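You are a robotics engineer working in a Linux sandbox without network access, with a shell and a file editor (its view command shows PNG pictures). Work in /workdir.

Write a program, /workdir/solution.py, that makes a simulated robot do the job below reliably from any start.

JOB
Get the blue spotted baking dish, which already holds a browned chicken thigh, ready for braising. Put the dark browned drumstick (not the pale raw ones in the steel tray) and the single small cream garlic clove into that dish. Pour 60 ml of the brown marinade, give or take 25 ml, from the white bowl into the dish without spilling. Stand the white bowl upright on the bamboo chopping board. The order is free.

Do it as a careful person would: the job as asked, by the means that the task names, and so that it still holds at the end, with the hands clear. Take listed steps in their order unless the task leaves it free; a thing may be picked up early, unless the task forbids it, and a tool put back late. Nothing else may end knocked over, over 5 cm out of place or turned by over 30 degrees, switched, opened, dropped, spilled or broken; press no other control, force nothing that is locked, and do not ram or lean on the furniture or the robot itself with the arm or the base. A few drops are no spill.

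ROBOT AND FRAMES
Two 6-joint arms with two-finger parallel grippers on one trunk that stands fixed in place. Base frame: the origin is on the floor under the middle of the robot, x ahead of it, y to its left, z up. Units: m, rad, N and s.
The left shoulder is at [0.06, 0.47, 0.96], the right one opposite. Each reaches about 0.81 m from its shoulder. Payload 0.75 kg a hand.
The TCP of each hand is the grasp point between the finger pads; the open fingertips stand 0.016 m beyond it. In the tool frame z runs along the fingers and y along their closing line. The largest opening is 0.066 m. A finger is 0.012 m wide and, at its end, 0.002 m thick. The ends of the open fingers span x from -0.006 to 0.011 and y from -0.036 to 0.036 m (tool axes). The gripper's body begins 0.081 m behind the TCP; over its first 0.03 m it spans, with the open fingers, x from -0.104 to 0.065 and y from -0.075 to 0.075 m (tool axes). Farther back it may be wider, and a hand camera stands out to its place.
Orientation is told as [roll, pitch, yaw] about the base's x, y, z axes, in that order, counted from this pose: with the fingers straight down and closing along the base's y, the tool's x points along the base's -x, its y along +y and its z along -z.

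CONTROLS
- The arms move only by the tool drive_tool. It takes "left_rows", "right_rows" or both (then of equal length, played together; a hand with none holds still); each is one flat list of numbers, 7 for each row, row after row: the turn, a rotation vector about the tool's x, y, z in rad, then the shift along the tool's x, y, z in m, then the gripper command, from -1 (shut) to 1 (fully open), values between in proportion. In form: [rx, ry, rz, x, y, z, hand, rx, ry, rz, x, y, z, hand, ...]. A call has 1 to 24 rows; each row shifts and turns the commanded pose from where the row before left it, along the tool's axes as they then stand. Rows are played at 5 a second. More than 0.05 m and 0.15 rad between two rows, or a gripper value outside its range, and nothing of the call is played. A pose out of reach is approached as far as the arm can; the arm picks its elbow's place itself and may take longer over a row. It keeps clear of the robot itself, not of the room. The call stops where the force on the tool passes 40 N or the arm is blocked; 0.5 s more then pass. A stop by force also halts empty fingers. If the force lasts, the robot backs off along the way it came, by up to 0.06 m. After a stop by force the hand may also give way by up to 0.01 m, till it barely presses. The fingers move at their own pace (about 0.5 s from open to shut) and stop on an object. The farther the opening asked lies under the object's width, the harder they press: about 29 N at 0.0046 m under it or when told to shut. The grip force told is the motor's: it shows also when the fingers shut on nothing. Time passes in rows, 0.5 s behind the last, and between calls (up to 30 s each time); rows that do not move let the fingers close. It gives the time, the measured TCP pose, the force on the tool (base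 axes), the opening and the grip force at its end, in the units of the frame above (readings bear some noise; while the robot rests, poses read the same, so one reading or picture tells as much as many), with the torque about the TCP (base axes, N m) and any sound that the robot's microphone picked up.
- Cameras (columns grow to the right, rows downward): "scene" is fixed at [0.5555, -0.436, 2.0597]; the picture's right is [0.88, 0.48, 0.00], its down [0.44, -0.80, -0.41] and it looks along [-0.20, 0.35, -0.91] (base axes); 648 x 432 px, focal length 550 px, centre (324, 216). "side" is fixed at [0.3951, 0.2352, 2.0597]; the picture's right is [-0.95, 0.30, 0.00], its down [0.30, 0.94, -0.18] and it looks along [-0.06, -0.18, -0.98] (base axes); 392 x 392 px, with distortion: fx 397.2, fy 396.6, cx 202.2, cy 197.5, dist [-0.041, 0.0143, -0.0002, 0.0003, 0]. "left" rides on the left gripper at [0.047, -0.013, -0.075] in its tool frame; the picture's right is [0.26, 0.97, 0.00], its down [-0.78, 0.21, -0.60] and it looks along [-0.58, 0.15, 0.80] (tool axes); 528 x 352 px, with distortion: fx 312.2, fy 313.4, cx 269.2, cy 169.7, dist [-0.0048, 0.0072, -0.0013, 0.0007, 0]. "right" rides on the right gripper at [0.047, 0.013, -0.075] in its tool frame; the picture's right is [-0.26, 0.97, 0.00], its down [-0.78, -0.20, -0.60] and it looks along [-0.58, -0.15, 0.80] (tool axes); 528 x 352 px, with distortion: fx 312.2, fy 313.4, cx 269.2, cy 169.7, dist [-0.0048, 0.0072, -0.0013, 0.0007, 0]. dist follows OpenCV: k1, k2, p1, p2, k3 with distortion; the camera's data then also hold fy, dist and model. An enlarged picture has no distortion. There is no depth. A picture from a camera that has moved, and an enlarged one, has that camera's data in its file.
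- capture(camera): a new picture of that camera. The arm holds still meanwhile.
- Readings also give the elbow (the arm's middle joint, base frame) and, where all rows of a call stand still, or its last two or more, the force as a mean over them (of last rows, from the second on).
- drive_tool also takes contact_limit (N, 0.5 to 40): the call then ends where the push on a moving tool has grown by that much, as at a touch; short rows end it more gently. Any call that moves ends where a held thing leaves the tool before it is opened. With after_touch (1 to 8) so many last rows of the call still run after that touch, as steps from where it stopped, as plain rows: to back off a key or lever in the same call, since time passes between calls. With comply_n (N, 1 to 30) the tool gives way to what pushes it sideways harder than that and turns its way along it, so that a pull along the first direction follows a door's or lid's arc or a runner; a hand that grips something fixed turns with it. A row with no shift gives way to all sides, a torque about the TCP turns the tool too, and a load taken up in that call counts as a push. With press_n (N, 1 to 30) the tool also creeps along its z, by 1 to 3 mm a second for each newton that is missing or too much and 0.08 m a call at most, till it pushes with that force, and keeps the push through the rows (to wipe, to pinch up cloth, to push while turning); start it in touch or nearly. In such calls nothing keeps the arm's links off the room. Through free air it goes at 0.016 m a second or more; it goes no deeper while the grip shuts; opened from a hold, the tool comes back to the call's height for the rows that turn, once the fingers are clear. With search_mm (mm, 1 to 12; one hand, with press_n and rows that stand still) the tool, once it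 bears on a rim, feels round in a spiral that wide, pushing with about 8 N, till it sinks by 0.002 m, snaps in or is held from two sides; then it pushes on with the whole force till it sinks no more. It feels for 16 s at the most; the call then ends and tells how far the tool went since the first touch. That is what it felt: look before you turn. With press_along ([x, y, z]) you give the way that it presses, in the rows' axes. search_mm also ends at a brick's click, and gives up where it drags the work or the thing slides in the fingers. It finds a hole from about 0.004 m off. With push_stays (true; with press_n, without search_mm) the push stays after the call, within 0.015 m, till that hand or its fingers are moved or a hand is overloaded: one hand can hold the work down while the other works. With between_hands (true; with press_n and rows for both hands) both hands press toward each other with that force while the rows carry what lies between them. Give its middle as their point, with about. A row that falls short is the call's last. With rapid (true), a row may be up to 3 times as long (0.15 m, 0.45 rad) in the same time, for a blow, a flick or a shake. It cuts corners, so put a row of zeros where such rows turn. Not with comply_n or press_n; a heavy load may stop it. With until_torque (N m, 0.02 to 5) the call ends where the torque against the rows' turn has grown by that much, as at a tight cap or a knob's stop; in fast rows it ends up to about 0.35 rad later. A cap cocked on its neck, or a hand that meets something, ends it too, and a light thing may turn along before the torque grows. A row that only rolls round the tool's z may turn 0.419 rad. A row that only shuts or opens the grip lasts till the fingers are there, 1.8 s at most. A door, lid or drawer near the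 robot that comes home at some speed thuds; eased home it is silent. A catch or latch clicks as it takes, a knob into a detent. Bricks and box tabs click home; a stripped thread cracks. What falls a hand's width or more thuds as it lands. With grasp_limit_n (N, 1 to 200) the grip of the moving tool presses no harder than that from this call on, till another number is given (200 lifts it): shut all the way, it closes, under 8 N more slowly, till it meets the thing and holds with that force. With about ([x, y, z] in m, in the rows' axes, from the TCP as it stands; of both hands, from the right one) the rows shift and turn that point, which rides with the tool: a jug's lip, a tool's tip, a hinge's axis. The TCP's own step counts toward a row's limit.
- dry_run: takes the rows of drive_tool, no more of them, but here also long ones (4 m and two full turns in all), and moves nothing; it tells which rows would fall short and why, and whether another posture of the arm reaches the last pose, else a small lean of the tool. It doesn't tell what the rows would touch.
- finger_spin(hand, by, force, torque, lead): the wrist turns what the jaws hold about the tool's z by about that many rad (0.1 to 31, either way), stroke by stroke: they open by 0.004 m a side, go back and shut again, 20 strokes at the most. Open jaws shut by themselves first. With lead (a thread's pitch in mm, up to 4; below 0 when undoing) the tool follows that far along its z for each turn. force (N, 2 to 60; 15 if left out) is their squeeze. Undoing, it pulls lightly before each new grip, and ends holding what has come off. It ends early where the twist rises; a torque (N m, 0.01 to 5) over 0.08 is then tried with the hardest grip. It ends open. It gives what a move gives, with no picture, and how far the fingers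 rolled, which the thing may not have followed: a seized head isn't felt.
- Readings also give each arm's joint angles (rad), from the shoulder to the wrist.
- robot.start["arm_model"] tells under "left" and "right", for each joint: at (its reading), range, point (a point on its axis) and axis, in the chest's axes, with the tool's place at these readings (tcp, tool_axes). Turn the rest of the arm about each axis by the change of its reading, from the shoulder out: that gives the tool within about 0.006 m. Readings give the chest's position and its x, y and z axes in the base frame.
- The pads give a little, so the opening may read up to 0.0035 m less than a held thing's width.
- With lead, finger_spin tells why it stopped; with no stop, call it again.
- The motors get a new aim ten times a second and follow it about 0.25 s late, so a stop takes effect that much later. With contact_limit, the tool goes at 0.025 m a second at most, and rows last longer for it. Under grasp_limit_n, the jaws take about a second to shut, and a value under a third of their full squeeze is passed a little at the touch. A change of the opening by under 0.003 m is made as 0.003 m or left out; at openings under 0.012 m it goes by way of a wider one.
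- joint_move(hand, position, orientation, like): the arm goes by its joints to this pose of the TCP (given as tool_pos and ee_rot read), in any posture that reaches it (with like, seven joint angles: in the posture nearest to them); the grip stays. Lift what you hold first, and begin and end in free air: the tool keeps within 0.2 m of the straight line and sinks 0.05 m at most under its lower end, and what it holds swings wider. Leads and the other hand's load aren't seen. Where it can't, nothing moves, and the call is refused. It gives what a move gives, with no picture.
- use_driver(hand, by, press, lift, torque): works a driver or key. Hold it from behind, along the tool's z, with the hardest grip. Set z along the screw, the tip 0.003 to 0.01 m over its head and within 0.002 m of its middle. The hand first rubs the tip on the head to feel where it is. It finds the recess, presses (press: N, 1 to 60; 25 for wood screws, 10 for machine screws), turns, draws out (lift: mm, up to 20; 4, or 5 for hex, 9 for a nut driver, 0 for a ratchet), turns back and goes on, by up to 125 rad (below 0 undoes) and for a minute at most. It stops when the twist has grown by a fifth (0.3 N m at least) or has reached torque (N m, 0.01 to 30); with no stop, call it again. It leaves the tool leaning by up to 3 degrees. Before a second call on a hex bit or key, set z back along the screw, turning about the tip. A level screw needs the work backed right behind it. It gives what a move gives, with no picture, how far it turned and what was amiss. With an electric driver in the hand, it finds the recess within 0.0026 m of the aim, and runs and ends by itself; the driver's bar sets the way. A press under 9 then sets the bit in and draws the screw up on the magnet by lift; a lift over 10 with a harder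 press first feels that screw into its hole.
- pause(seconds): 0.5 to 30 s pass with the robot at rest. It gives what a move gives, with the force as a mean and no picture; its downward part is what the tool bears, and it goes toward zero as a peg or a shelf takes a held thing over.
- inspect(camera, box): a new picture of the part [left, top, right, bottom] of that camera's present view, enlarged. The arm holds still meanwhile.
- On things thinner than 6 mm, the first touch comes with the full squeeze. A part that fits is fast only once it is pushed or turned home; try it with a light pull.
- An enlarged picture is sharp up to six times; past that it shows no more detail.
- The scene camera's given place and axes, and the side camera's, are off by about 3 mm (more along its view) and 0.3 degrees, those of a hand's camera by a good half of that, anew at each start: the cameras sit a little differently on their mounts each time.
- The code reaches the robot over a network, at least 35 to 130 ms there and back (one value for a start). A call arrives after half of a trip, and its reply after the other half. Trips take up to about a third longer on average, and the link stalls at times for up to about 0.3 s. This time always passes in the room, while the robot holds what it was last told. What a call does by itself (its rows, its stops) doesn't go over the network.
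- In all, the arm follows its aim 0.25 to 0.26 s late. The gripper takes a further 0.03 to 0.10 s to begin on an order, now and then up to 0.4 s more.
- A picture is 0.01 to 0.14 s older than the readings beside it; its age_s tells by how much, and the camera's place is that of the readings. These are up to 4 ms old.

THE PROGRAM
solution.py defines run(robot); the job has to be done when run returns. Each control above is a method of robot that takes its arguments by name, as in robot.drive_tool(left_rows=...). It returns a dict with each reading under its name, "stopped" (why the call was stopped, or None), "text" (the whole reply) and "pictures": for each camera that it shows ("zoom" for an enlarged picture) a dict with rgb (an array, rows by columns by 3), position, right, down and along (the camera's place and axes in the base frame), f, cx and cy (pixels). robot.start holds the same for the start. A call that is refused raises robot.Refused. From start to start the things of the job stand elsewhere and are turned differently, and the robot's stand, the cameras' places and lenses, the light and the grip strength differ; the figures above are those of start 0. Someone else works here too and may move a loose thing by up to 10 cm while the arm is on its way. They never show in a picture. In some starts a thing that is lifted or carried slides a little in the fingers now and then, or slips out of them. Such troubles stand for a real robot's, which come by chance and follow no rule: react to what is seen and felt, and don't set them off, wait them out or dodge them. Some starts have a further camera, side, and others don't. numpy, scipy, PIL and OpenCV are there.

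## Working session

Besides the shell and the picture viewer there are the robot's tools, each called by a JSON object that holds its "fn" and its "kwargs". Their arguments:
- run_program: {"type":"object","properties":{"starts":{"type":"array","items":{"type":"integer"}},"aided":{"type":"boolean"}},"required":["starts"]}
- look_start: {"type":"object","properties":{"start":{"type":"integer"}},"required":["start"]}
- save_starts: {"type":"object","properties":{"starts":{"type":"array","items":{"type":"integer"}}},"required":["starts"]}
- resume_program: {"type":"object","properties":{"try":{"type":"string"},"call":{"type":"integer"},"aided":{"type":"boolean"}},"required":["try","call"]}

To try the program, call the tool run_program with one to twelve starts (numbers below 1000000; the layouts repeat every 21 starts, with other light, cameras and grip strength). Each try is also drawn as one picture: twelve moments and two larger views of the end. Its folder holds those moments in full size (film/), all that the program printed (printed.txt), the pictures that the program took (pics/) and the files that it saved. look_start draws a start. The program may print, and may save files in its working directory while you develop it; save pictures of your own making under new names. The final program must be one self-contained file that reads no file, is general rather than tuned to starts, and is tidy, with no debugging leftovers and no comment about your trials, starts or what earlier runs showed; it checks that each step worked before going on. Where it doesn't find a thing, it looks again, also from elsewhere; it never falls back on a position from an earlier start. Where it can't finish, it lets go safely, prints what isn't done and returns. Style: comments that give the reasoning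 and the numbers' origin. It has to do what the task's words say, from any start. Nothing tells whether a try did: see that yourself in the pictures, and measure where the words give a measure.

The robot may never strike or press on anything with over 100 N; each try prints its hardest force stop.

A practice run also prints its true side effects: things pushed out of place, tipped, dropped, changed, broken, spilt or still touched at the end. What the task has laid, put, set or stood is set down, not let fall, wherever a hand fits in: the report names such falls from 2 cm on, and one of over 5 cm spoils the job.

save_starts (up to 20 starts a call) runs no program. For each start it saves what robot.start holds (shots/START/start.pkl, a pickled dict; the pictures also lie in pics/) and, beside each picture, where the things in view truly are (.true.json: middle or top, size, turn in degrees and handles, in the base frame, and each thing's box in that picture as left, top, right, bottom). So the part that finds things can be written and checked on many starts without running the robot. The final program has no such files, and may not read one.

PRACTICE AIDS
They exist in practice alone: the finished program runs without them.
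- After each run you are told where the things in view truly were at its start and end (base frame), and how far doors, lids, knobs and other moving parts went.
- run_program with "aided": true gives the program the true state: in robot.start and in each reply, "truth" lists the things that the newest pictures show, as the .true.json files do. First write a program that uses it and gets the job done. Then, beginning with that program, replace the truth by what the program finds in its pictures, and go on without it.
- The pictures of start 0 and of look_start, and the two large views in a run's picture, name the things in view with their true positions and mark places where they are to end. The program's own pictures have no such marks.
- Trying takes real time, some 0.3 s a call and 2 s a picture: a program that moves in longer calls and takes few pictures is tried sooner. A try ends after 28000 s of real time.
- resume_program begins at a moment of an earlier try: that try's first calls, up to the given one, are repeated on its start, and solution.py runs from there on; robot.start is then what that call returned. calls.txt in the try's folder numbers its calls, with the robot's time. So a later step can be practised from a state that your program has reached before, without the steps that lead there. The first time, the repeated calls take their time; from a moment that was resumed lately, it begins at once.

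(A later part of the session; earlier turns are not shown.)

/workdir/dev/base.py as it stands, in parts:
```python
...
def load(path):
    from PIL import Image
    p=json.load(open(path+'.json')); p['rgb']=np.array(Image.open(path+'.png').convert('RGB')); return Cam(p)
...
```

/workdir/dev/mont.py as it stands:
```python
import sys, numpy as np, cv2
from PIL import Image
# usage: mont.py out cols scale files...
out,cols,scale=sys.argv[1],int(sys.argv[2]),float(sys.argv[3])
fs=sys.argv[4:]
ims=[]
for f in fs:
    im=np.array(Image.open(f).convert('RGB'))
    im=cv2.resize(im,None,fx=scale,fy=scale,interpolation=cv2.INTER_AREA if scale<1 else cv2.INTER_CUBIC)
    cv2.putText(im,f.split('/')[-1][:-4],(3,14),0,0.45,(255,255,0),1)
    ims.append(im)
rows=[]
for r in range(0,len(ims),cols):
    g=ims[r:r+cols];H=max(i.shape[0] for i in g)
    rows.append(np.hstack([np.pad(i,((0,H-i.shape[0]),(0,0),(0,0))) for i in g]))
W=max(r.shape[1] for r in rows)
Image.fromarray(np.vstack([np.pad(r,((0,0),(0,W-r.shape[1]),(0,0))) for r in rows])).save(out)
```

```bash
cd /workdir; grep -v sight runs/023_start100/log.txt | cut -c1-200; cat dev/rep.py
```

```text
board [ 0.066  -0.0283 -0.0408] 1.55 [ 0.4465 -0.051   0.9588]
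drumstick [ 0.549  -0.2659  0.936 ] [ 0.8951  0.4459 -0.    ] take [ 0.39  0.8   0.91  0.    1.36 -0.07] put [-0.008  -0.056  -0.0184] [ 0.78  0.78  0.91 -0.02  1.38  0.32]
close [-0.0038  0.0006  0.    ]
at [ 0.0007 -0.0002 -0.0004]
width 0.0175
dish moved [ 0.0026 -0.0018  0.    ] width 0.0173
put [ 0.4365 -0.103   0.942 ] [ 0.0003 -0.001   0.0005] 0.0173
garlic clove [ 0.4161 -0.2447  0.9245] [0.0103 0.9999 0.    ] take [ 0.56  0.47  1.44 -0.    1.23 -1.  ] put [-0.064 -0.032 -0.018] [ 0.88  0.75  0.96 -0.    1.43 -0.68]
close [-0.0001 -0.0059 -0.    ]
at [ 0.0004 -0.0003 -0.0002]
width 0.0119
dish moved [ 0.0012 -0.001   0.    ] width 0.0119
put [ 0.382  -0.0794  0.942 ] [0.0006 0.0001 0.0009] 0.0119
   #84 bowl [0.4521 0.3029 0.9721] [5.4 1.4] 0.78 in hand [7. 6. 1.] [4.6 2.2] w 0.0138 V 96 D 43
   #86 bowl [0.4453 0.3007 0.9753] [-7.3 -7.1] 0.92 in hand [ -0.   2. -12.] [-0.1 -7.4] w 0.0111 V 100 D 41
   #88 bowl [0.4485 0.3046 0.9843] [-2.6 -3.6] 0.9 in hand [ -1.   2. -15.] [ -1.4 -10.4] w 0.0105 V 117 D 41
   #90 bowl [0.451  0.3041 0.9903] [-0.4 -0.8] 0.86 in hand [ -1.   2. -15.] [ -1.5 -10.6] w 0.0105 V 116 D 42
   #91 bowl [0.451  0.3041 0.9903] [-0.5 -0.7] 0.86 in hand [ -1.   2. -15.] [ -1.5 -10.6] w 0.0105 V 117 D 42
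   #93 bowl [0.4522 0.3042 1.064 ] [ 0.2 -0.5] 0.85 in hand [  0.   2. -14.] [ -1.9 -10.8] w 0.0105 V 116 D 43
pour plan (np.float64(0.6000000000000001), -2.3, 0) 0.15
   #97 bowl [ 0.4488 -0.0413  1.066 ] [-0.7 -0.1] 0.87 in hand [ -4.   2. -15.] [ -3.2 -10.8] w 0.0103 V 115 D 43
   #99 bowl [ 0.4541 -0.0444  1.0686] [ 0.6 -0.5] 0.89 in hand [ -4.   1. -15.] [ -2.8 -10.9] w 0.0103 V 114 D 43
   #102 bowl [ 0.4549 -0.0448  1.0692] [ 0.6 -0.5] 0.86 in hand [ -4.   1. -15.] [ -2.8 -11. ] w 0.0103 V 114 D 43
   #103 bowl [ 0.4551 -0.0447  1.0689] [ 0.5 -0.3] 0.91 in hand [ -4.   1. -15.] [ -3.  -10.9] w 0.0103 V 114 D 42
poured 0.0 of 114.11607543231649
   #105 bowl [ 0.4538 -0.0459  1.0602] [-19.4 -11.3] 0.79 in hand [ -6.  -0. -16.] [ -3.6 -10.9] w 0.0103 V 101 D 43
   #107 bowl [ 0.4553 -0.0443  1.0633] [-18.2 -11.7] 0.79 in hand [ -6.  -0. -16.] [ -2.7 -11. ] w 0.0103 V 104 D 42
   #109 bowl [ 0.4566 -0.0447  1.0639] [-19.  -11.5] 0.78 in hand [ -6.   0. -16.] [ -2.6 -11.1] w 0.0103 V 99 D 42
   #112 bowl [ 0.454  -0.0449  1.0664] [-27.2 -14.2] 0.82 in hand [ -7.  -1. -16.] [ -3.7 -10.8] w 0.0103 V 101 D 43
   #114 bowl [ 0.4546 -0.0438  1.0698] [-27.3 -14.9] 0.81 in hand [ -7.  -1. -16.] [ -3.6 -10.3] w 0.0103 V 104 D 42
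tilt 33.2 -3.5469281748550827
   #116 bowl [ 0.4539 -0.0445  1.0714] [-28.  -15.5] 0.81 in hand [ -7.  -1. -16.] [ -3.6 -10.2] w 0.0103 V 102 D 42
tilt 34.7 -1.1488189663357105
   #118 bowl [ 0.4552 -0.0437  1.0705] [-29.3 -16.9] 0.83 in hand [ -7.  -2. -16.] [ -3.4 -10.6] w 0.0103 V 102 D 43
tilt 36.1 -0.9469990955569472
   #120 bowl [ 0.4549 -0.0444  1.0693] [-30.4 -17.3] 0.85 in hand [ -7.  -2. -16.] [ -3.5 -10.9] w 0.0103 V 100 D 43
tilt 37.5 0.7577878772546001
   #122 bowl [ 0.4551 -0.0447  1.07  ] [-31.2 -17.6] 0.83 in hand [ -7.  -2. -16.] [ -3.3 -10.7] w 0.0103 V 94 D 43
tilt 39.0 6.2564525474392525
   #124 bowl [ 0.455  -0.0447  1.07  ] [-31.3 -17.7] 0.85 in hand [ -7.  -2. -16.] [ -3.3 -10.8] w 0.0103 V 89 D 43
tilt 39.0 11.199069055218374
   #126 bowl [ 0.4541 -0.0447  1.0695] [-32.2 -17.8] 0.82 in hand [ -7.  -2. -16.] [ -3.4 -10.8] w 0.0103 V 84 D 43
tilt 40.4 17.019122502745475
   #128 bowl [ 0.4543 -0.0445  1.07  ] [-32.4 -18.4] 0.84 in hand [ -7.  -2. -16.] [ -3.1 -11.2] w 0.0103 V 78 D 43
tilt 40.4 22.736639140202627
   #130 bowl [ 0.4539 -0.0443  1.0702] [-32.5 -18.3] 0.84 in hand [ -7.  -2. -16.] [ -3.2 -11.1] w 0.0103 V 72 D 43
tilt 40.4 28.187923443284816
   #132 bowl [ 0.4538 -0.0441  1.0702] [-32.2 -18.5] 0.82 in hand [ -7.  -2. -16.] [ -2.8 -11.2] w 0.0103 V 70 D 42
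tilt 40.4 30.24587793028772
   #134 bowl [ 0.4541 -0.0433  1.0681] [-33.7 -18.3] 0.82 in hand [ -8.  -2. -16.] [ -3.  -10.9] w 0.0103 V 67 D 43
tilt 41.8 33.2900586699745
   #136 bowl [ 0.4545 -0.0432  1.0693] [-34.6 -19.7] 0.81 in hand [ -8.  -2. -16.] [ -3.3 -11.4] w 0.0103 V 64 D 43
tilt 43.3 36.5270829310616
   #138 bowl [ 0.4551 -0.0437  1.0708] [-35.2 -20.1] 0.81 in hand [ -8.  -2. -16.] [ -3.3 -12. ] w 0.0103 V 56 D 44
tilt 44.7 44.23857831869206
   #140 bowl [ 0.4546 -0.0443  1.0716] [-35.5 -19.6] 0.83 in hand [ -8.  -2. -16.] [ -3.7 -11.7] w 0.0103 V 52 D 44
tilt 44.7 48.162040074051795
   #142 bowl [ 0.4546 -0.0443  1.0719] [-36.1 -19.7] 0.83 in hand [ -8.  -2. -15.] [ -4.  -11.5] w 0.0103 V 51 D 44
tilt 46.1 49.32156448544288
   #144 bowl [ 0.4553 -0.044   1.0725] [-37.  -20.8] 0.81 in hand [ -8.  -2. -16.] [ -3.8 -11.6] w 0.0103 V 47 D 44
tilt 47.6 54.04907369284565
   #148 bowl [ 0.4596 -0.0414  1.0762] [-0.   0.4] 0.85 in hand [ -4.   1. -15.] [ -3. -11.] w 0.0103 V 56 D 43
   #149 bowl [ 0.4597 -0.0413  1.0758] [-0.2  0.6] 0.84 in hand [ -4.   2. -15.] [ -3.3 -10.9] w 0.0103 V 56 D 43
poured 58.09326006803013 of 114.11607543231649
stand [0.1692 0.1205 0.0259] 0.016999999999999647 0.37478453328906147 [-0.6245  0.7947  1.0727  0.5002  0.5084 -1.5915]
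   REFUSED joint_move it found no way there; nothing moved
   #156 bowl [0.6164 0.0695 1.0731] [ 0.6 -0.1] 0.81 in hand [ -2.  -0. -16.] [ -2.8 -11.1] w 0.0103 V 54 D 42
   #158 bowl [0.614  0.0703 1.0401] [-0.3  0.3] 0.77 in hand [ -2.   1. -16.] [ -2.9 -11. ] w 0.0103 V 57 D 42
   #160 bowl [0.6131 0.0706 1.0042] [-0.8  0.2] 0.79 in hand [ -3.   2. -16.] [ -3.3 -11. ] w 0.0103 V 55 D 42
   #162 bowl [0.6131 0.0707 1.0013] [0.1 0.4] 0.8 in hand [ -2.   2. -16.] [ -3.3 -10.8] w 0.0103 V 55 D 42
   #164 bowl [0.6145 0.0705 0.989 ] [-0.5  1.2] 0.8 in hand [ -2.   2. -16.] [ -3.2 -10.5] w 0.0103 V 55 D 42
   #166 bowl [0.6146 0.0704 0.9888] [-0.5  1. ] 0.84 in hand [ -2.   2. -16.] [ -3.2 -10.7] w 0.0103 V 54 D 42
Done, with 58 ml of marinade.
calls 177 time 197.5 cpu 10.175071356
import sys,glob,re,subprocess
# short report of a batch: unusual lines, volumes, and a montage of each try's last pictures
pics=[]
for d in sorted(glob.glob(f'/workdir/runs/{sys.argv[1]}_start*'),key=lambda d:int(d.split('start')[-1])):
    L=open(d+'/log.txt').read().split('\n'); print('==',d.split('/')[-1])
    out=[]
    for l in L:
        if not l or re.match(r'   #|tilt|board|garlic clove \[|drumstick \[|stand \[|pour plan|poured 0.0',l): continue
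        v=[float(x) for x in re.findall(r'-?\d+\.\d*(?:e-?\d+)?',l)]
        if l.startswith('at ') and max(map(abs,v))<.005: continue
        if l.startswith('close [') and max(map(abs,v))<.009: continue
        if l.startswith('dish moved') and max(map(abs,v[:3]))<.004: continue
        if l.startswith('put ') and max(map(abs,v[3:6]))<.006: l='put w%.4f'%v[-1]
        if l.startswith('poured'): l='poured %.0f of %.0f'%tuple(v)
        if l.startswith('calls'): l=l.split(' cpu')[0]+' cpu %.0f'%v[-1]
        out.append(l.strip()[:200])
    B=[l for l in L if re.match(r'   #\d+ bowl',l)]
    if B:
        import numpy as np
        T=np.array([[float(x) for x in re.findall(r'\[([^\]]*)\]',l)[3].split()] for l in B]); q=[float(l.split(']')[2].split()[0]) for l in B]
        out.append('droop %.0f..%.0f, %.0f..%.0f qmin %.2f'%(T[:,0].min(),T[:,0].max(),T[:,1].min(),T[:,1].max(),min(q)))
    t=[l.split()[2] for l in L if l.startswith('tilt')]
    if t: out.append('last in-pour %.0f'%float(t[-1]))
    print('   '+' | '.join(out))
    z=sorted(glob.glob(d+'/pics/*zoom.png')); pics.append(z[-2:])
n=len(pics); fs=[p for pp in pics for p in pp]
subprocess.run(['python3','/workdir/dev/mont.py','/workdir/dev/v.png','6' if n>2 else '4','0.48']+fs)
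```

{"fn": "run_program", "kwargs": {"starts": [105,115,116,117,118,119,120,121,122,123]}}

```text
start 105: the program ran to its end; ended at 197 s after 167 calls; force stops 0; side effects: none; picture: runs/024_start105/film.png
truly, at the start (base frame, m): browned chicken drumstick middle [0.58, -0.191, 0.94], turned -90.0 degrees; spotted baking dish middle [0.45, 0.0, 0.939], turned -105.0 degrees; garlic clove middle [0.42, -0.2, 0.924], turned -90.0 degrees; marinade bowl middle [0.407, 0.343, 0.934], turned 171.0 degrees; chopping board top [0.51, -0.03, 0.918], turned -90.0 degrees; browned chicken thigh middle [0.434, 0.039, 0.946], turned -90.0 degrees; bamboo chopping board middle [0.515, -0.032, 0.914], turned -92.0 degrees; rice cup middle [0.4, -0.46, 0.926], turned -90.0 degrees
truly, at the end (base frame, m): browned chicken drumstick middle [0.469, -0.028, 0.947], turned -86.0 degrees; spotted baking dish middle [0.45, 0.0, 0.939], turned -105.0 degrees; garlic clove middle [0.385, -0.035, 0.931], turned -100.0 degrees; marinade bowl middle [0.616, 0.121, 0.952], turned -124.0 degrees; chopping board top [0.51, -0.03, 0.918], turned -90.0 degrees; rice cup middle [0.4, -0.46, 0.926], turned -90.0 degrees; kitchen scale tare button middle [0.384, -0.695, 0.919], slid to -0.0 (shut 0.0, open 0.002); kitchen scale middle [0.47, -0.64, 0.909], turned -90.0 degrees; oven temperature dial middle [0.293, 0.552, 0.806], turned to 0.0 degrees (shut 0.0, open 260.0); mug middle [0.42, -0.83, 0.947], turned -60.0 degrees; hob four zone key middle [0.629, 0.59, 0.906], slid to -0.0 (shut 0.0, open 0.002); hob three zone key middle [0.629, 0.63, 0.906], slid to -0.0 (shut 0.0, open 0.002)
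truly, parts that move: oven temperature dial turns from 0 (shut) to 260 (open) degrees: 0 at the start, 0 to 0 on the way, 0 at the end; hob four zone key slides from 0 (shut) to 2 (open) mm: -0 at the start, -0 to -0 on the way, -0 at the end; hob three zone key slides from 0 (shut) to 2 (open) mm: -0 at the start, -0 to -0 on the way, -0 at the end; top drawer slides from 0 (shut) to 475 (open) mm: 0 at the start, 0 to 0 on the way, 0 at the end; crockery cupboard door turns from 0 (shut) to 94 (open) degrees: 0 at the start, 0 to 0 on the way, 0 at the end; second drawer slides from 0 (shut) to 475 (open) mm: 0 at the start, 0 to 0 on the way, 0 at the end; hob two zone key slides from 0 (shut) to 2 (open) mm: -0 at the start, -0 to -0 on the way, -0 at the end; hob one zone key slides from 0 (shut) to 2 (open) mm: -0 at the start, -0 to -0 on the way, -0 at the end

start 115: the program ran to its end; ended at 190 s after 172 calls; force stops 0; side effects: none; picture: runs/024_start115/film.png
truly, at the start (base frame, m): browned chicken drumstick middle [0.53, -0.291, 0.94], turned -90.0 degrees; spotted baking dish middle [0.4, -0.1, 0.939], turned -105.0 degrees; garlic clove middle [0.37, -0.3, 0.924], turned -90.0 degrees; marinade bowl middle [0.419, 0.292, 0.934], turned 41.0 degrees; chopping board top [0.46, -0.13, 0.918], turned -90.0 degrees; browned chicken thigh middle [0.384, -0.061, 0.946], turned -90.0 degrees; bamboo chopping board middle [0.465, -0.132, 0.914], turned -92.0 degrees; oven temperature dial middle [0.243, 0.452, 0.806], turned to 0.0 degrees (shut 0.0, open 260.0); hob four zone key middle [0.579, 0.49, 0.906], slid to -0.0 (shut 0.0, open 0.002); hob three zone key middle [0.579, 0.53, 0.906], slid to -0.0 (shut 0.0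, open 0.002); hob two zone key middle [0.579, 0.57, 0.906], slid to -0.0 (shut 0.0, open 0.002); hob one zone key middle [0.579, 0.61, 0.906], slid to -0.0 (shut 0.0, open 0.002); rice cup middle [0.35, -0.56, 0.926], turned -90.0 degrees; hob plus key middle [0.579, 0.67, 0.906], slid to -0.0 (shut 0.0, open 0.002); hob minus key middle [0.579, 0.71, 0.906], slid to -0.0 (shut 0.0, open 0.002)
truly, at the end (base frame, m): browned chicken drumstick middle [0.411, -0.127, 0.947], turned -85.0 degrees; spotted baking dish middle [0.4, -0.1, 0.939], turned -105.0 degrees; garlic clove middle [0.33, -0.111, 0.931], turned -84.0 degrees; marinade bowl middle [0.566, 0.019, 0.952], turned 92.0 degrees; chopping board top [0.46, -0.13, 0.918], turned -90.0 degrees; rice cup middle [0.35, -0.56, 0.926], turned -90.0 degrees; oven temperature dial middle [0.243, 0.452, 0.806], turned to 0.0 degrees (shut 0.0, open 260.0); hob four zone key middle [0.579, 0.49, 0.906], slid to -0.0 (shut 0.0, open 0.002); hob three zone key middle [0.579, 0.53, 0.906], slid to -0.0 (shut 0.0, open 0.002); kitchen scale middle [0.42, -0.74, 0.909], turned -90.0 degrees; hob two zone key middle [0.579, 0.57, 0.906], slid to -0.0 (shut 0.0, open 0.002); hob one zone key middle [0.579, 0.61, 0.906], slid to -0.0 (shut 0.0, open 0.002); kitchen scale tare button middle [0.334, -0.795, 0.919], slid to -0.0 (shut 0.0, open 0.002); hob plus key middle [0.579, 0.67, 0.906], slid to -0.0 (shut 0.0, open 0.002); lime middle [0.637, -0.633, 0.93], turned -92.0 degrees
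truly, parts that move: oven temperature dial turns from 0 (shut) to 260 (open) degrees: 0 at the start, 0 to 0 on the way, 0 at the end; hob four zone key slides from 0 (shut) to 2 (open) mm: -0 at the start, -0 to -0 on the way, -0 at the end; hob three zone key slides from 0 (shut) to 2 (open) mm: -0 at the start, -0 to -0 on the way, -0 at the end; hob two zone key slides from 0 (shut) to 2 (open) mm: -0 at the start, -0 to -0 on the way, -0 at the end; hob one zone key slides from 0 (shut) to 2 (open) mm: -0 at the start, -0 to -0 on the way, -0 at the end; hob plus key slides from 0 (shut) to 2 (open) mm: -0 at the start, -0 to -0 on the way, -0 at the end; hob minus key slides from 0 (shut) to 2 (open) mm: -0 at the start, -0 to -0 on the way, -0 at the end; top drawer slides from 0 (shut) to 475 (open) mm: 0 at the start, 0 to 0 on the way, 0 at the end

start 116: the program ran to its end; ended at 206 s after 175 calls; force stops 0; side effects: none; picture: runs/024_start116/film.png
truly, at the start (base frame, m): browned chicken drumstick middle [0.58, -0.241, 0.94], turned -90.0 degrees; spotted baking dish middle [0.45, -0.05, 0.939], turned -105.0 degrees; garlic clove middle [0.42, -0.25, 0.924], turned -90.0 degrees; marinade bowl middle [0.404, 0.346, 0.934], turned 11.0 degrees; chopping board top [0.51, -0.08, 0.918], turned -90.0 degrees; kitchen scale tare button middle [0.384, -0.745, 0.919], slid to -0.0 (shut 0.0, open 0.002); mug middle [0.42, -0.88, 0.947], turned -60.0 degrees; kitchen scale middle [0.47, -0.69, 0.909], turned -90.0 degrees; rice cup middle [0.4, -0.51, 0.926], turned -90.0 degrees; oven temperature dial middle [0.293, 0.502, 0.806], turned to 0.0 degrees (shut 0.0, open 260.0); hob four zone key middle [0.629, 0.54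, 0.906], slid to -0.0 (shut 0.0, open 0.002); hob three zone key middle [0.629, 0.58, 0.906], slid to -0.0 (shut 0.0, open 0.002); mug middle [0.43, -1.01, 0.947], turned -150.0 degrees; hob two zone key middle [0.629, 0.62, 0.906], slid to -0.0 (shut 0.0, open 0.002)
truly, at the end (base frame, m): browned chicken drumstick middle [0.463, -0.08, 0.947], turned -84.0 degrees; spotted baking dish middle [0.45, -0.05, 0.939], turned -105.0 degrees; garlic clove middle [0.388, -0.086, 0.931], turned -88.0 degrees; marinade bowl middle [0.614, 0.072, 0.952], turned 55.0 degrees; chopping board top [0.51, -0.08, 0.918], turned -90.0 degrees; rice cup middle [0.4, -0.51, 0.926], turned -90.0 degrees; oven temperature dial middle [0.293, 0.502, 0.806], turned to 0.0 degrees (shut 0.0, open 260.0); kitchen scale tare button middle [0.384, -0.745, 0.919], slid to -0.0 (shut 0.0, open 0.002); kitchen scale middle [0.47, -0.69, 0.909], turned -90.0 degrees; hob four zone key middle [0.629, 0.54, 0.906], slid to -0.0 (shut 0.0, open 0.002); hob three zone key middle [0.629, 0.58, 0.906], slid to -0.0 (shut 0.0, open 0.002); hob two zone key middle [0.629, 0.62, 0.906], slid to -0.0 (shut 0.0, open 0.002)
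truly, parts that move: kitchen scale tare button slides from 0 (shut) to 2 (open) mm: -0 at the start, -0 to -0 on the way, -0 at the end; oven temperature dial turns from 0 (shut) to 260 (open) degrees: 0 at the start, 0 to 0 on the way, 0 at the end; hob four zone key slides from 0 (shut) to 2 (open) mm: -0 at the start, -0 to -0 on the way, -0 at the end; hob three zone key slides from 0 (shut) to 2 (open) mm: -0 at the start, -0 to -0 on the way, -0 at the end; hob two zone key slides from 0 (shut) to 2 (open) mm: -0 at the start, -0 to -0 on the way, -0 at the end; top drawer slides from 0 (shut) to 475 (open) mm: 0 at the start, 0 to 0 on the way, 0 at the end; hob one zone key slides from 0 (shut) to 2 (open) mm: -0 at the start, -0 to -0 on the way, -0 at the end; hob plus key slides from 0 (shut) to 2 (open) mm: -0 at the start, -0 to -0 on the way, -0 at the end

start 117: the program ran to its end; ended at 200 s after 174 calls; force stops 0; side effects: none; picture: runs/024_start117/film.png
truly, at the start (base frame, m): browned chicken drumstick middle [0.58, -0.241, 0.94], turned -90.0 degrees; spotted baking dish middle [0.45, -0.05, 0.939], turned -105.0 degrees; garlic clove middle [0.42, -0.25, 0.924], turned -90.0 degrees; marinade bowl middle [0.456, 0.375, 0.934], turned -125.0 degrees; chopping board top [0.51, -0.08, 0.918], turned -90.0 degrees; browned chicken thigh middle [0.434, -0.011, 0.946], turned -90.0 degrees; kitchen scale tare button middle [0.384, -0.745, 0.919], slid to -0.0 (shut 0.0, open 0.002); rice cup middle [0.4, -0.51, 0.926], turned -90.0 degrees; kitchen scale middle [0.47, -0.69, 0.909], turned -90.0 degrees; mug middle [0.42, -0.88, 0.947], turned -60.0 degrees; bamboo chopping board middle [0.515, -0.082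, 0.914], turned -92.0 degrees; mug middle [0.43, -1.01, 0.947], turned -150.0 degrees
truly, at the end (base frame, m): browned chicken drumstick middle [0.47, -0.076, 0.947], turned -92.0 degrees; spotted baking dish middle [0.45, -0.05, 0.939], turned -105.0 degrees; garlic clove middle [0.379, -0.058, 0.931], turned -84.0 degrees; marinade bowl middle [0.616, 0.072, 0.952], turned -81.0 degrees; chopping board top [0.51, -0.08, 0.918], turned -90.0 degrees; rice cup middle [0.4, -0.51, 0.926], turned -90.0 degrees; oven temperature dial middle [0.293, 0.502, 0.806], turned to 0.0 degrees (shut 0.0, open 260.0); kitchen scale middle [0.47, -0.69, 0.909], turned -90.0 degrees; kitchen scale tare button middle [0.384, -0.745, 0.919], slid to -0.0 (shut 0.0, open 0.002); hob four zone key middle [0.629, 0.54, 0.906], slid to -0.0 (shut 0.0, open 0.002); hob three zone key middle [0.629, 0.58, 0.906], slid to -0.0 (shut 0.0, open 0.002); hob two zone key middle [0.629, 0.62, 0.906], slid to -0.0 (shut 0.0, open 0.002)
truly, parts that move: kitchen scale tare button slides from 0 (shut) to 2 (open) mm: -0 at the start, -0 to -0 on the way, -0 at the end; oven temperature dial turns from 0 (shut) to 260 (open) degrees: 0 at the start, 0 to 0 on the way, 0 at the end; hob four zone key slides from 0 (shut) to 2 (open) mm: -0 at the start, -0 to -0 on the way, -0 at the end; hob three zone key slides from 0 (shut) to 2 (open) mm: -0 at the start, -0 to -0 on the way, -0 at the end; hob two zone key slides from 0 (shut) to 2 (open) mm: -0 at the start, -0 to -0 on the way, -0 at the end; top drawer slides from 0 (shut) to 475 (open) mm: 0 at the start, 0 to 0 on the way, 0 at the end; crockery cupboard door turns from 0 (shut) to 94 (open) degrees: 0 at the start, 0 to 0 on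 the way, 0 at the end; second drawer slides from 0 (shut) to 475 (open) mm: 0 at the start, 0 to 0 on the way, 0 at the end

start 118: the program ran to its end; ended at 189 s after 170 calls; force stops 0; side effects: none; picture: runs/024_start118/film.png
truly, at the start (base frame, m): browned chicken drumstick middle [0.53, -0.291, 0.94], turned -90.0 degrees; spotted baking dish middle [0.4, -0.1, 0.939], turned -105.0 degrees; garlic clove middle [0.37, -0.3, 0.924], turned -90.0 degrees; marinade bowl middle [0.373, 0.232, 0.934], turned 164.0 degrees; chopping board top [0.46, -0.13, 0.918], turned -90.0 degrees; browned chicken thigh middle [0.384, -0.061, 0.946], turned -90.0 degrees; bamboo chopping board middle [0.465, -0.132, 0.914], turned -92.0 degrees; rice cup middle [0.35, -0.56, 0.926], turned -90.0 degrees; oven temperature dial middle [0.243, 0.452, 0.806], turned to 0.0 degrees (shut 0.0, open 260.0); hob four zone key middle [0.579, 0.49, 0.906], slid to -0.0 (shut 0.0, open 0.002); hob three zone key middle [0.579, 0.53, 0.906], slid to -0.0 (shut 0.0, open 0.002); hob two zone key middle [0.579, 0.57, 0.906], slid to -0.0 (shut 0.0, open 0.002); hob one zone key middle [0.579, 0.61, 0.906], slid to -0.0 (shut 0.0, open 0.002); hob plus key middle [0.579, 0.67, 0.906], slid to -0.0 (shut 0.0, open 0.002)
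truly, at the end (base frame, m): browned chicken drumstick middle [0.411, -0.128, 0.947], turned -85.0 degrees; spotted baking dish middle [0.4, -0.1, 0.939], turned -105.0 degrees; garlic clove middle [0.324, -0.11, 0.931], turned -84.0 degrees; marinade bowl middle [0.563, 0.018, 0.952], turned -133.0 degrees; chopping board top [0.46, -0.13, 0.918], turned -90.0 degrees; rice cup middle [0.35, -0.56, 0.926], turned -90.0 degrees; oven temperature dial middle [0.243, 0.452, 0.806], turned to 0.0 degrees (shut 0.0, open 260.0); kitchen scale middle [0.42, -0.74, 0.909], turned -90.0 degrees; kitchen scale tare button middle [0.334, -0.795, 0.919], slid to -0.0 (shut 0.0, open 0.002); lime middle [0.637, -0.633, 0.93], turned -92.0 degrees
truly, parts that move: oven temperature dial turns from 0 (shut) to 260 (open) degrees: 0 at the start, 0 to 0 on the way, 0 at the end; hob four zone key slides from 0 (shut) to 2 (open) mm: -0 at the start, -0 to -0 on the way, -0 at the end; hob three zone key slides from 0 (shut) to 2 (open) mm: -0 at the start, -0 to -0 on the way, -0 at the end; hob two zone key slides from 0 (shut) to 2 (open) mm: -0 at the start, -0 to -0 on the way, -0 at the end; hob one zone key slides from 0 (shut) to 2 (open) mm: -0 at the start, -0 to -0 on the way, -0 at the end; hob plus key slides from 0 (shut) to 2 (open) mm: -0 at the start, -0 to -0 on the way, -0 at the end; hob minus key slides from 0 (shut) to 2 (open) mm: -0 at the start, -0 to -0 on the way, -0 at the end; top drawer slides from 0 (shut) to 475 (open) mm: 0 at the start, 0 to 0 on the way, 0 at the end

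start 119: the program ran to its end; ended at 205 s after 171 calls; force stops 0; side effects: seared drumstick broken; picture: runs/024_start119/film.png
truly, at the start (base frame, m): browned chicken drumstick middle [0.58, -0.241, 0.94], turned -90.0 degrees; spotted baking dish middle [0.45, -0.05, 0.939], turned -105.0 degrees; garlic clove middle [0.42, -0.25, 0.924], turned -90.0 degrees; marinade bowl middle [0.486, 0.337, 0.934], turned -84.0 degrees; chopping board top [0.51, -0.08, 0.918], turned -90.0 degrees; browned chicken thigh middle [0.434, -0.01, 0.946], turned -90.0 degrees; bamboo chopping board middle [0.515, -0.081, 0.914], turned -92.0 degrees; rice cup middle [0.4, -0.51, 0.926], turned -90.0 degrees
truly, at the end (base frame, m): browned chicken drumstick middle [0.465, -0.078, 0.947], turned -87.0 degrees; spotted baking dish middle [0.45, -0.05, 0.939], turned -105.0 degrees; garlic clove middle [0.387, -0.081, 0.931], turned -91.0 degrees; marinade bowl middle [0.617, 0.071, 0.952], turned -39.0 degrees; chopping board top [0.51, -0.08, 0.918], turned -90.0 degrees; rice cup middle [0.4, -0.51, 0.926], turned -90.0 degrees; oven temperature dial middle [0.293, 0.502, 0.806], turned to 0.0 degrees (shut 0.0, open 260.0); kitchen scale middle [0.47, -0.69, 0.909], turned -90.0 degrees; kitchen scale tare button middle [0.384, -0.745, 0.919], slid to -0.0 (shut 0.0, open 0.002); hob four zone key middle [0.629, 0.54, 0.906], slid to -0.0 (shut 0.0, open 0.002); hob three zone key middle [0.629, 0.58, 0.906], slid to -0.0 (shut 0.0, open 0.002)
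truly, parts that move: oven temperature dial turns from 0 (shut) to 260 (open) degrees: 0 at the start, 0 to 0 on the way, 0 at the end; hob four zone key slides from 0 (shut) to 2 (open) mm: -0 at the start, -0 to -0 on the way, -0 at the end; hob three zone key slides from 0 (shut) to 2 (open) mm: -0 at the start, -0 to -0 on the way, -0 at the end; top drawer slides from 0 (shut) to 475 (open) mm: 0 at the start, 0 to 0 on the way, 0 at the end; crockery cupboard door turns from 0 (shut) to 94 (open) degrees: 0 at the start, 0 to 0 on the way, 0 at the end; second drawer slides from 0 (shut) to 475 (open) mm: 0 at the start, 0 to 0 on the way, 0 at the end; hob two zone key slides from 0 (shut) to 2 (open) mm: -0 at the start, -0 to -0 on the way, -0 at the end; hob one zone key slides from 0 (shut) to 2 (open) mm: -0 at the start, -0 to -0 on the way, -0 at the end

start 120: the program ran to its end; ended at 183 s after 165 calls; force stops 0; side effects: none; picture: runs/024_start120/film.png
truly, at the start (base frame, m): browned chicken drumstick middle [0.58, -0.191, 0.94], turned -90.0 degrees; spotted baking dish middle [0.45, 0.0, 0.939], turned -105.0 degrees; garlic clove middle [0.42, -0.2, 0.924], turned -90.0 degrees; marinade bowl middle [0.414, 0.412, 0.934], turned 76.0 degrees; chopping board top [0.51, -0.03, 0.918], turned -90.0 degrees; kitchen scale tare button middle [0.384, -0.695, 0.919], slid to -0.0 (shut 0.0, open 0.002); browned chicken thigh middle [0.434, 0.039, 0.946], turned -90.0 degrees; mug middle [0.42, -0.83, 0.947], turned -60.0 degrees; kitchen scale middle [0.47, -0.64, 0.909], turned -90.0 degrees; rice cup middle [0.4, -0.46, 0.926], turned -90.0 degrees; bamboo chopping board middle [0.515, -0.032, 0.914],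 turned -92.0 degrees; mug middle [0.43, -0.96, 0.947], turned -150.0 degrees
truly, at the end (base frame, m): browned chicken drumstick middle [0.474, -0.03, 0.947], turned -80.0 degrees; spotted baking dish middle [0.45, 0.0, 0.939], turned -105.0 degrees; garlic clove middle [0.411, -0.068, 0.93], turned -93.0 degrees; marinade bowl middle [0.621, 0.123, 0.952], turned 123.0 degrees; chopping board top [0.51, -0.03, 0.918], turned -90.0 degrees; rice cup middle [0.4, -0.46, 0.926], turned -90.0 degrees; kitchen scale tare button middle [0.384, -0.695, 0.919], slid to -0.0 (shut 0.0, open 0.002); kitchen scale middle [0.47, -0.64, 0.909], turned -90.0 degrees; oven temperature dial middle [0.293, 0.552, 0.806], turned to 0.0 degrees (shut 0.0, open 260.0); mug middle [0.42, -0.83, 0.947], turned -60.0 degrees; hob four zone key middle [0.629, 0.59, 0.906], slid to -0.0 (shut 0.0, open 0.002); hob three zone key middle [0.629, 0.63, 0.906], slid to -0.0 (shut 0.0, open 0.002)
truly, parts that move: kitchen scale tare button slides from 0 (shut) to 2 (open) mm: -0 at the start, -0 to -0 on the way, -0 at the end; oven temperature dial turns from 0 (shut) to 260 (open) degrees: 0 at the start, 0 to 0 on the way, 0 at the end; hob four zone key slides from 0 (shut) to 2 (open) mm: -0 at the start, -0 to -0 on the way, -0 at the end; hob three zone key slides from 0 (shut) to 2 (open) mm: -0 at the start, -0 to -0 on the way, -0 at the end; top drawer slides from 0 (shut) to 475 (open) mm: 0 at the start, 0 to 0 on the way, 0 at the end; crockery cupboard door turns from 0 (shut) to 94 (open) degrees: 0 at the start, 0 to 0 on the way, 0 at the end; hob two zone key slides from 0 (shut) to 2 (open) mm: -0 at the start, -0 to -0 on the way, -0 at the end; hob one zone key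 slides from 0 (shut) to 2 (open) mm: -0 at the start, -0 to -0 on the way, -0 at the end

start 121: the program ran to its end; ended at 211 s after 181 calls; force stops 0; side effects: none; picture: runs/024_start121/film.png
truly, at the start (base frame, m): browned chicken drumstick middle [0.58, -0.241, 0.94], turned -90.0 degrees; spotted baking dish middle [0.45, -0.05, 0.939], turned -105.0 degrees; garlic clove middle [0.42, -0.25, 0.924], turned -90.0 degrees; marinade bowl middle [0.445, 0.303, 0.934], turned -14.0 degrees; chopping board top [0.51, -0.08, 0.918], turned -90.0 degrees; browned chicken thigh middle [0.434, -0.01, 0.946], turned -90.0 degrees; bamboo chopping board middle [0.515, -0.081, 0.914], turned -92.0 degrees; rice cup middle [0.4, -0.51, 0.926], turned -90.0 degrees
truly, at the end (base frame, m): browned chicken drumstick middle [0.466, -0.08, 0.947], turned -86.0 degrees; spotted baking dish middle [0.45, -0.05, 0.939], turned -105.0 degrees; garlic clove middle [0.386, -0.083, 0.931], turned -90.0 degrees; marinade bowl middle [0.617, 0.072, 0.952], turned 30.0 degrees; chopping board top [0.51, -0.08, 0.918], turned -90.0 degrees; rice cup middle [0.4, -0.51, 0.926], turned -90.0 degrees; oven temperature dial middle [0.293, 0.502, 0.806], turned to 0.0 degrees (shut 0.0, open 260.0); kitchen scale middle [0.47, -0.69, 0.909], turned -90.0 degrees; kitchen scale tare button middle [0.384, -0.745, 0.919], slid to -0.0 (shut 0.0, open 0.002); hob four zone key middle [0.629, 0.54, 0.906], slid to -0.0 (shut 0.0, open 0.002); hob three zone key middle [0.629, 0.58, 0.906], slid to -0.0 (shut 0.0, open 0.002); hob two zone key middle [0.629, 0.62, 0.906], slid to -0.0 (shut 0.0, open 0.002)
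truly, parts that move: oven temperature dial turns from 0 (shut) to 260 (open) degrees: 0 at the start, 0 to 0 on the way, 0 at the end; hob four zone key slides from 0 (shut) to 2 (open) mm: -0 at the start, -0 to -0 on the way, -0 at the end; hob three zone key slides from 0 (shut) to 2 (open) mm: -0 at the start, -0 to -0 on the way, -0 at the end; hob two zone key slides from 0 (shut) to 2 (open) mm: -0 at the start, -0 to -0 on the way, -0 at the end; top drawer slides from 0 (shut) to 475 (open) mm: 0 at the start, 0 to 0 on the way, 0 at the end; crockery cupboard door turns from 0 (shut) to 94 (open) degrees: 0 at the start, 0 to 0 on the way, 0 at the end; hob one zone key slides from 0 (shut) to 2 (open) mm: -0 at the start, -0 to -0 on the way, -0 at the end; second drawer slides from 0 (shut) to 475 (open) mm: 0 at the start, 0 to 0 on the way, 0 at the end

start 122: the program ran to its end; ended at 197 s after 169 calls; force stops 0; side effects: none; picture: runs/024_start122/film.png
truly, at the start (base frame, m): browned chicken drumstick middle [0.58, -0.241, 0.94], turned -90.0 degrees; spotted baking dish middle [0.45, -0.05, 0.939], turned -105.0 degrees; garlic clove middle [0.42, -0.25, 0.924], turned -90.0 degrees; marinade bowl middle [0.402, 0.325, 0.934], turned -8.0 degrees; chopping board top [0.51, -0.08, 0.918], turned -90.0 degrees; browned chicken thigh middle [0.434, -0.011, 0.946], turned -90.0 degrees; kitchen scale tare button middle [0.384, -0.745, 0.919], slid to -0.0 (shut 0.0, open 0.002); mug middle [0.42, -0.88, 0.947], turned -60.0 degrees; kitchen scale middle [0.47, -0.69, 0.909], turned -90.0 degrees; rice cup middle [0.4, -0.51, 0.926], turned -90.0 degrees; bamboo chopping board middle [0.515, -0.082, 0.914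], turned -92.0 degrees; mug middle [0.43, -1.01, 0.947], turned -150.0 degrees
truly, at the end (base frame, m): browned chicken drumstick middle [0.469, -0.082, 0.947], turned -87.0 degrees; spotted baking dish middle [0.45, -0.05, 0.939], turned -105.0 degrees; garlic clove middle [0.389, -0.09, 0.931], turned -88.0 degrees; marinade bowl middle [0.616, 0.074, 0.952], turned 41.0 degrees; chopping board top [0.51, -0.08, 0.918], turned -90.0 degrees; rice cup middle [0.4, -0.51, 0.926], turned -90.0 degrees; oven temperature dial middle [0.293, 0.502, 0.806], turned to 0.0 degrees (shut 0.0, open 260.0); kitchen scale middle [0.47, -0.69, 0.909], turned -90.0 degrees; kitchen scale tare button middle [0.384, -0.745, 0.919], slid to -0.0 (shut 0.0, open 0.002); hob three zone key middle [0.629, 0.58, 0.906], slid to -0.0 (shut 0.0, open 0.002); hob two zone key middle [0.629, 0.62, 0.906], slid to -0.0 (shut 0.0, open 0.002)
truly, parts that move: kitchen scale tare button slides from 0 (shut) to 2 (open) mm: -0 at the start, -0 to -0 on the way, -0 at the end; oven temperature dial turns from 0 (shut) to 260 (open) degrees: 0 at the start, 0 to 0 on the way, 0 at the end; hob three zone key slides from 0 (shut) to 2 (open) mm: -0 at the start, -0 to -0 on the way, -0 at the end; hob two zone key slides from 0 (shut) to 2 (open) mm: -0 at the start, -0 to -0 on the way, -0 at the end; top drawer slides from 0 (shut) to 475 (open) mm: 0 at the start, 0 to 0 on the way, 0 at the end; crockery cupboard door turns from 0 (shut) to 94 (open) degrees: 0 at the start, 0 to 0 on the way, 0 at the end; hob one zone key slides from 0 (shut) to 2 (open) mm: -0 at the start, -0 to -0 on the way, -0 at the end; hob four zone key slides from 0 (shut) to 2 (open) mm: -0 at the start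, -0 to -0 on the way, -0 at the end

start 123: the program ran to its end; ended at 199 s after 167 calls; force stops 0; side effects: none; picture: runs/024_start123/film.png
truly, at the start (base frame, m): browned chicken drumstick middle [0.53, -0.241, 0.94], turned -90.0 degrees; spotted baking dish middle [0.4, -0.05, 0.939], turned -105.0 degrees; garlic clove middle [0.37, -0.25, 0.924], turned -90.0 degrees; marinade bowl middle [0.393, 0.362, 0.934], turned 66.0 degrees; chopping board top [0.46, -0.08, 0.918], turned -90.0 degrees; browned chicken thigh middle [0.384, -0.011, 0.946], turned -90.0 degrees; bamboo chopping board middle [0.465, -0.082, 0.914], turned -92.0 degrees; rice cup middle [0.35, -0.51, 0.926], turned -90.0 degrees; marinated chicken thigh middle [0.609, 0.269, 0.919]
truly, at the end (base frame, m): browned chicken drumstick middle [0.416, -0.075, 0.947], turned -87.0 degrees; spotted baking dish middle [0.4, -0.05, 0.939], turned -105.0 degrees; garlic clove middle [0.327, -0.059, 0.931], turned -86.0 degrees; marinade bowl middle [0.566, 0.074, 0.952], turned 117.0 degrees; chopping board top [0.46, -0.08, 0.918], turned -90.0 degrees; rice cup middle [0.35, -0.51, 0.926], turned -90.0 degrees; kitchen scale middle [0.42, -0.69, 0.909], turned -90.0 degrees; oven temperature dial middle [0.243, 0.502, 0.806], turned to 0.0 degrees (shut 0.0, open 260.0); kitchen scale tare button middle [0.334, -0.745, 0.919], slid to -0.0 (shut 0.0, open 0.002); hob four zone key middle [0.579, 0.54, 0.906], slid to -0.0 (shut 0.0, open 0.002); lime middle [0.637, -0.583, 0.93], turned -92.0 degrees; lime middle [0.659, -0.545, 0.929], turned -92.0 degrees; marinated chicken thigh middle [0.609, 0.269, 0.919]
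truly, parts that move: oven temperature dial turns from 0 (shut) to 260 (open) degrees: 0 at the start, 0 to 0 on the way, 0 at the end; hob four zone key slides from 0 (shut) to 2 (open) mm: -0 at the start, -0 to -0 on the way, -0 at the end; top drawer slides from 0 (shut) to 475 (open) mm: 0 at the start, 0 to 0 on the way, 0 at the end; second drawer slides from 0 (shut) to 475 (open) mm: 0 at the start, 0 to 0 on the way, 0 at the end; hob three zone key slides from 0 (shut) to 2 (open) mm: -0 at the start, -0 to -0 on the way, -0 at the end; hob two zone key slides from 0 (shut) to 2 (open) mm: -0 at the start, -0 to -0 on the way, -0 at the end; hob one zone key slides from 0 (shut) to 2 (open) mm: -0 at the start, -0 to -0 on the way, -0 at the end; hob plus key slides from 0 (shut) to 2 (open) mm: -0 at the start, -0 to -0 on the way, -0 at the end
```

```bash
cd /workdir/dev; python3 rep.py 024; cat > forces.py <<'E'
import pickle,sys,glob
for d in sorted(glob.glob(f'/workdir/runs/{sys.argv[1]}_start*')):
    s,rec=pickle.load(open(d+'/rec.pkl','rb'))
    out=[]
    for i,(n,k,r) in enumerate(rec):
        if isinstance(r,str): continue
        if 'right_finger_force' in r and r['right_finger_force']>1 and n in('drive_tool',): out.append('%d:%.1f/%.4f'%(i+1,r['right_finger_force'],r['right_width']))
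    L=[r['left_finger_force'] for n,k,r in rec if not isinstance(r,str) and 'left_finger_force' in r]
    print(d[-8:],' '.join(out[:7]),'| left max',max(L))
E
python3 forces.py 024; python3 forces.py 023
```

```text
== 024_start105
   width 0.0171 | put w0.0171 | width 0.0117 | put w0.0117 | REFUSED joint_move it found no way there; nothing moved | poured 61 of 152 | Done, with 61 ml of marinade. | calls 167 time 196.7 cpu 9 | droop 0..4, -12..2 qmin 0.75 | last in-pour 53
== 024_start115
   width 0.017 | put w0.0170 | width 0.012 | put w0.0120 | REFUSED joint_move it found no way there; nothing moved | REFUSED joint_move it found no way there; nothing moved | poured 82 of 165 | Done, with 82 ml of marinade. | calls 172 time 189.8 cpu 9 | droop -5..2, -11..0 qmin 0.74 | last in-pour 59
== 024_start116
   width 0.0168 | put w0.0161 | width 0.0119 | put w0.0119 | REFUSED joint_move it found no way there; nothing moved | poured 65 of 114 | REFUSED joint_move it found no way there; nothing moved | Done, with 65 ml of marinade. | calls 175 time 206.2 cpu 10 | droop -2..4, -11..4 qmin 0.76 | last in-pour 57
== 024_start117
   width 0.0168 | put w0.0165 | width 0.012 | put w0.0118 | REFUSED joint_move it found no way there; nothing moved | REFUSED joint_move it found no way there; nothing moved | poured 77 of 172 | REFUSED joint_move it found no way there; nothing moved | Done, with 77 ml of marinade. | calls 174 time 199.9 cpu 10 | droop -6..1, -11..-0 qmin 0.75 | last in-pour 58
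== 024_start118
   width 0.0178 | put w0.0178 | width 0.0122 | put w0.0122 | poured 54 of 131 | Done, with 54 ml of marinade. | calls 170 time 189.0 cpu 14 | droop -2..4, -10..4 qmin 0.76 | last in-pour 51
== 024_start119
   width 0.0163 | put w0.0153 | width 0.0122 | put w0.0122 | poured 63 of 156 | Done, with 63 ml of marinade. | calls 171 time 205.4 cpu 10 | droop -5..4, -13..1 qmin 0.75 | last in-pour 55
== 024_start120
   width 0.0167 | put w0.0152 | width 0.0118 | put w0.0118 | REFUSED joint_move it found no way there; nothing moved | poured 60 of 156 | Done, with 60 ml of marinade. | calls 165 time 183.2 cpu 9 | droop -4..3, -12..-0 qmin 0.76 | last in-pour 54
== 024_start121
   width 0.0174 | put w0.0171 | width 0.0113 | put w0.0113 | poured 79 of 157 | REFUSED joint_move it found no way there; nothing moved | Done, with 79 ml of marinade. | calls 181 time 211.4 cpu 13 | droop -6..5, -10..6 qmin 0.74 | last in-pour 58
== 024_start122
   width 0.0175 | put w0.0175 | width 0.012 | put w0.0120 | poured 66 of 142 | Done, with 66 ml of marinade. | calls 169 time 196.9 cpu 9 | droop -2..4, -11..0 qmin 0.78 | last in-pour 57
== 024_start123
   width 0.0164 | put w0.0161 | width 0.012 | put w0.0120 | poured 64 of 119 | Done, with 64 ml of marinade. | calls 167 time 199.0 cpu 10 | droop -6..3, -10..2 qmin 0.75 | last in-pour 57
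start105 30:32.8/0.0171 31:33.3/0.0171 32:32.9/0.0171 33:33.3/0.0171 35:32.9/0.0171 36:32.6/0.0171 55:32.9/0.0117 | left max 33.6
start115 28:26.2/0.0170 29:25.9/0.0170 30:25.6/0.0170 31:25.6/0.0170 33:25.7/0.0170 34:26.1/0.0170 53:25.9/0.0120 | left max 26.9
start116 30:32.9/0.0168 31:33.3/0.0164 32:33.1/0.0161 33:32.6/0.0161 35:33.4/0.0161 36:33.8/0.0161 55:33.0/0.0119 | left max 33.7
start117 30:33.2/0.0168 31:33.0/0.0165 32:33.0/0.0165 33:32.5/0.0165 35:32.7/0.0165 36:32.9/0.0165 55:32.5/0.0120 | left max 34.1
start118 30:18.3/0.0178 31:17.2/0.0178 32:17.5/0.0175 33:17.7/0.0175 35:17.5/0.0178 36:17.6/0.0178 55:20.1/0.0122 | left max 20.9
start119 30:33.4/0.0163 31:32.7/0.0156 32:33.0/0.0153 33:33.1/0.0153 35:32.5/0.0153 36:33.5/0.0153 55:33.3/0.0122 | left max 33.9
start120 30:32.5/0.0167 31:32.8/0.0161 32:33.1/0.0161 33:33.1/0.0158 35:32.8/0.0158 36:33.2/0.0152 55:32.5/0.0118 | left max 33.7
start121 30:30.7/0.0174 31:31.1/0.0171 32:31.1/0.0171 33:30.9/0.0171 35:30.5/0.0171 36:31.7/0.0171 55:31.2/0.0113 | left max 31.6
start122 30:23.9/0.0175 31:23.4/0.0175 32:23.2/0.0175 33:23.0/0.0175 35:22.6/0.0175 36:22.9/0.0175 55:25.1/0.0120 | left max 25.6
start123 28:31.6/0.0164 29:30.2/0.0162 30:30.9/0.0162 31:30.3/0.0161 33:31.0/0.0161 34:30.4/0.0161 53:33.1/0.0120 | left max 33.6
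start100 30:25.1/0.0175 31:24.8/0.0173 32:24.7/0.0173 33:25.2/0.0173 35:25.8/0.0173 36:24.9/0.0173 55:24.8/0.0119 | left max 25.6
start102 29:32.4/0.0163 30:30.9/0.0160 31:30.9/0.0160 32:30.5/0.0160 34:30.5/0.0160 35:31.5/0.0160 54:33.2/0.0118 | left max 33.5
start104 30:28.9/0.0172 31:28.9/0.0168 32:28.8/0.0168 33:28.7/0.0168 35:29.1/0.0168 36:28.7/0.0168 57:29.1/0.0116 | left max 29.8
start109 30:21.0/0.0177 31:21.5/0.0174 32:21.1/0.0174 33:21.0/0.0174 35:20.7/0.0174 36:20.7/0.0174 55:20.7/0.0120 | left max 21.5
```

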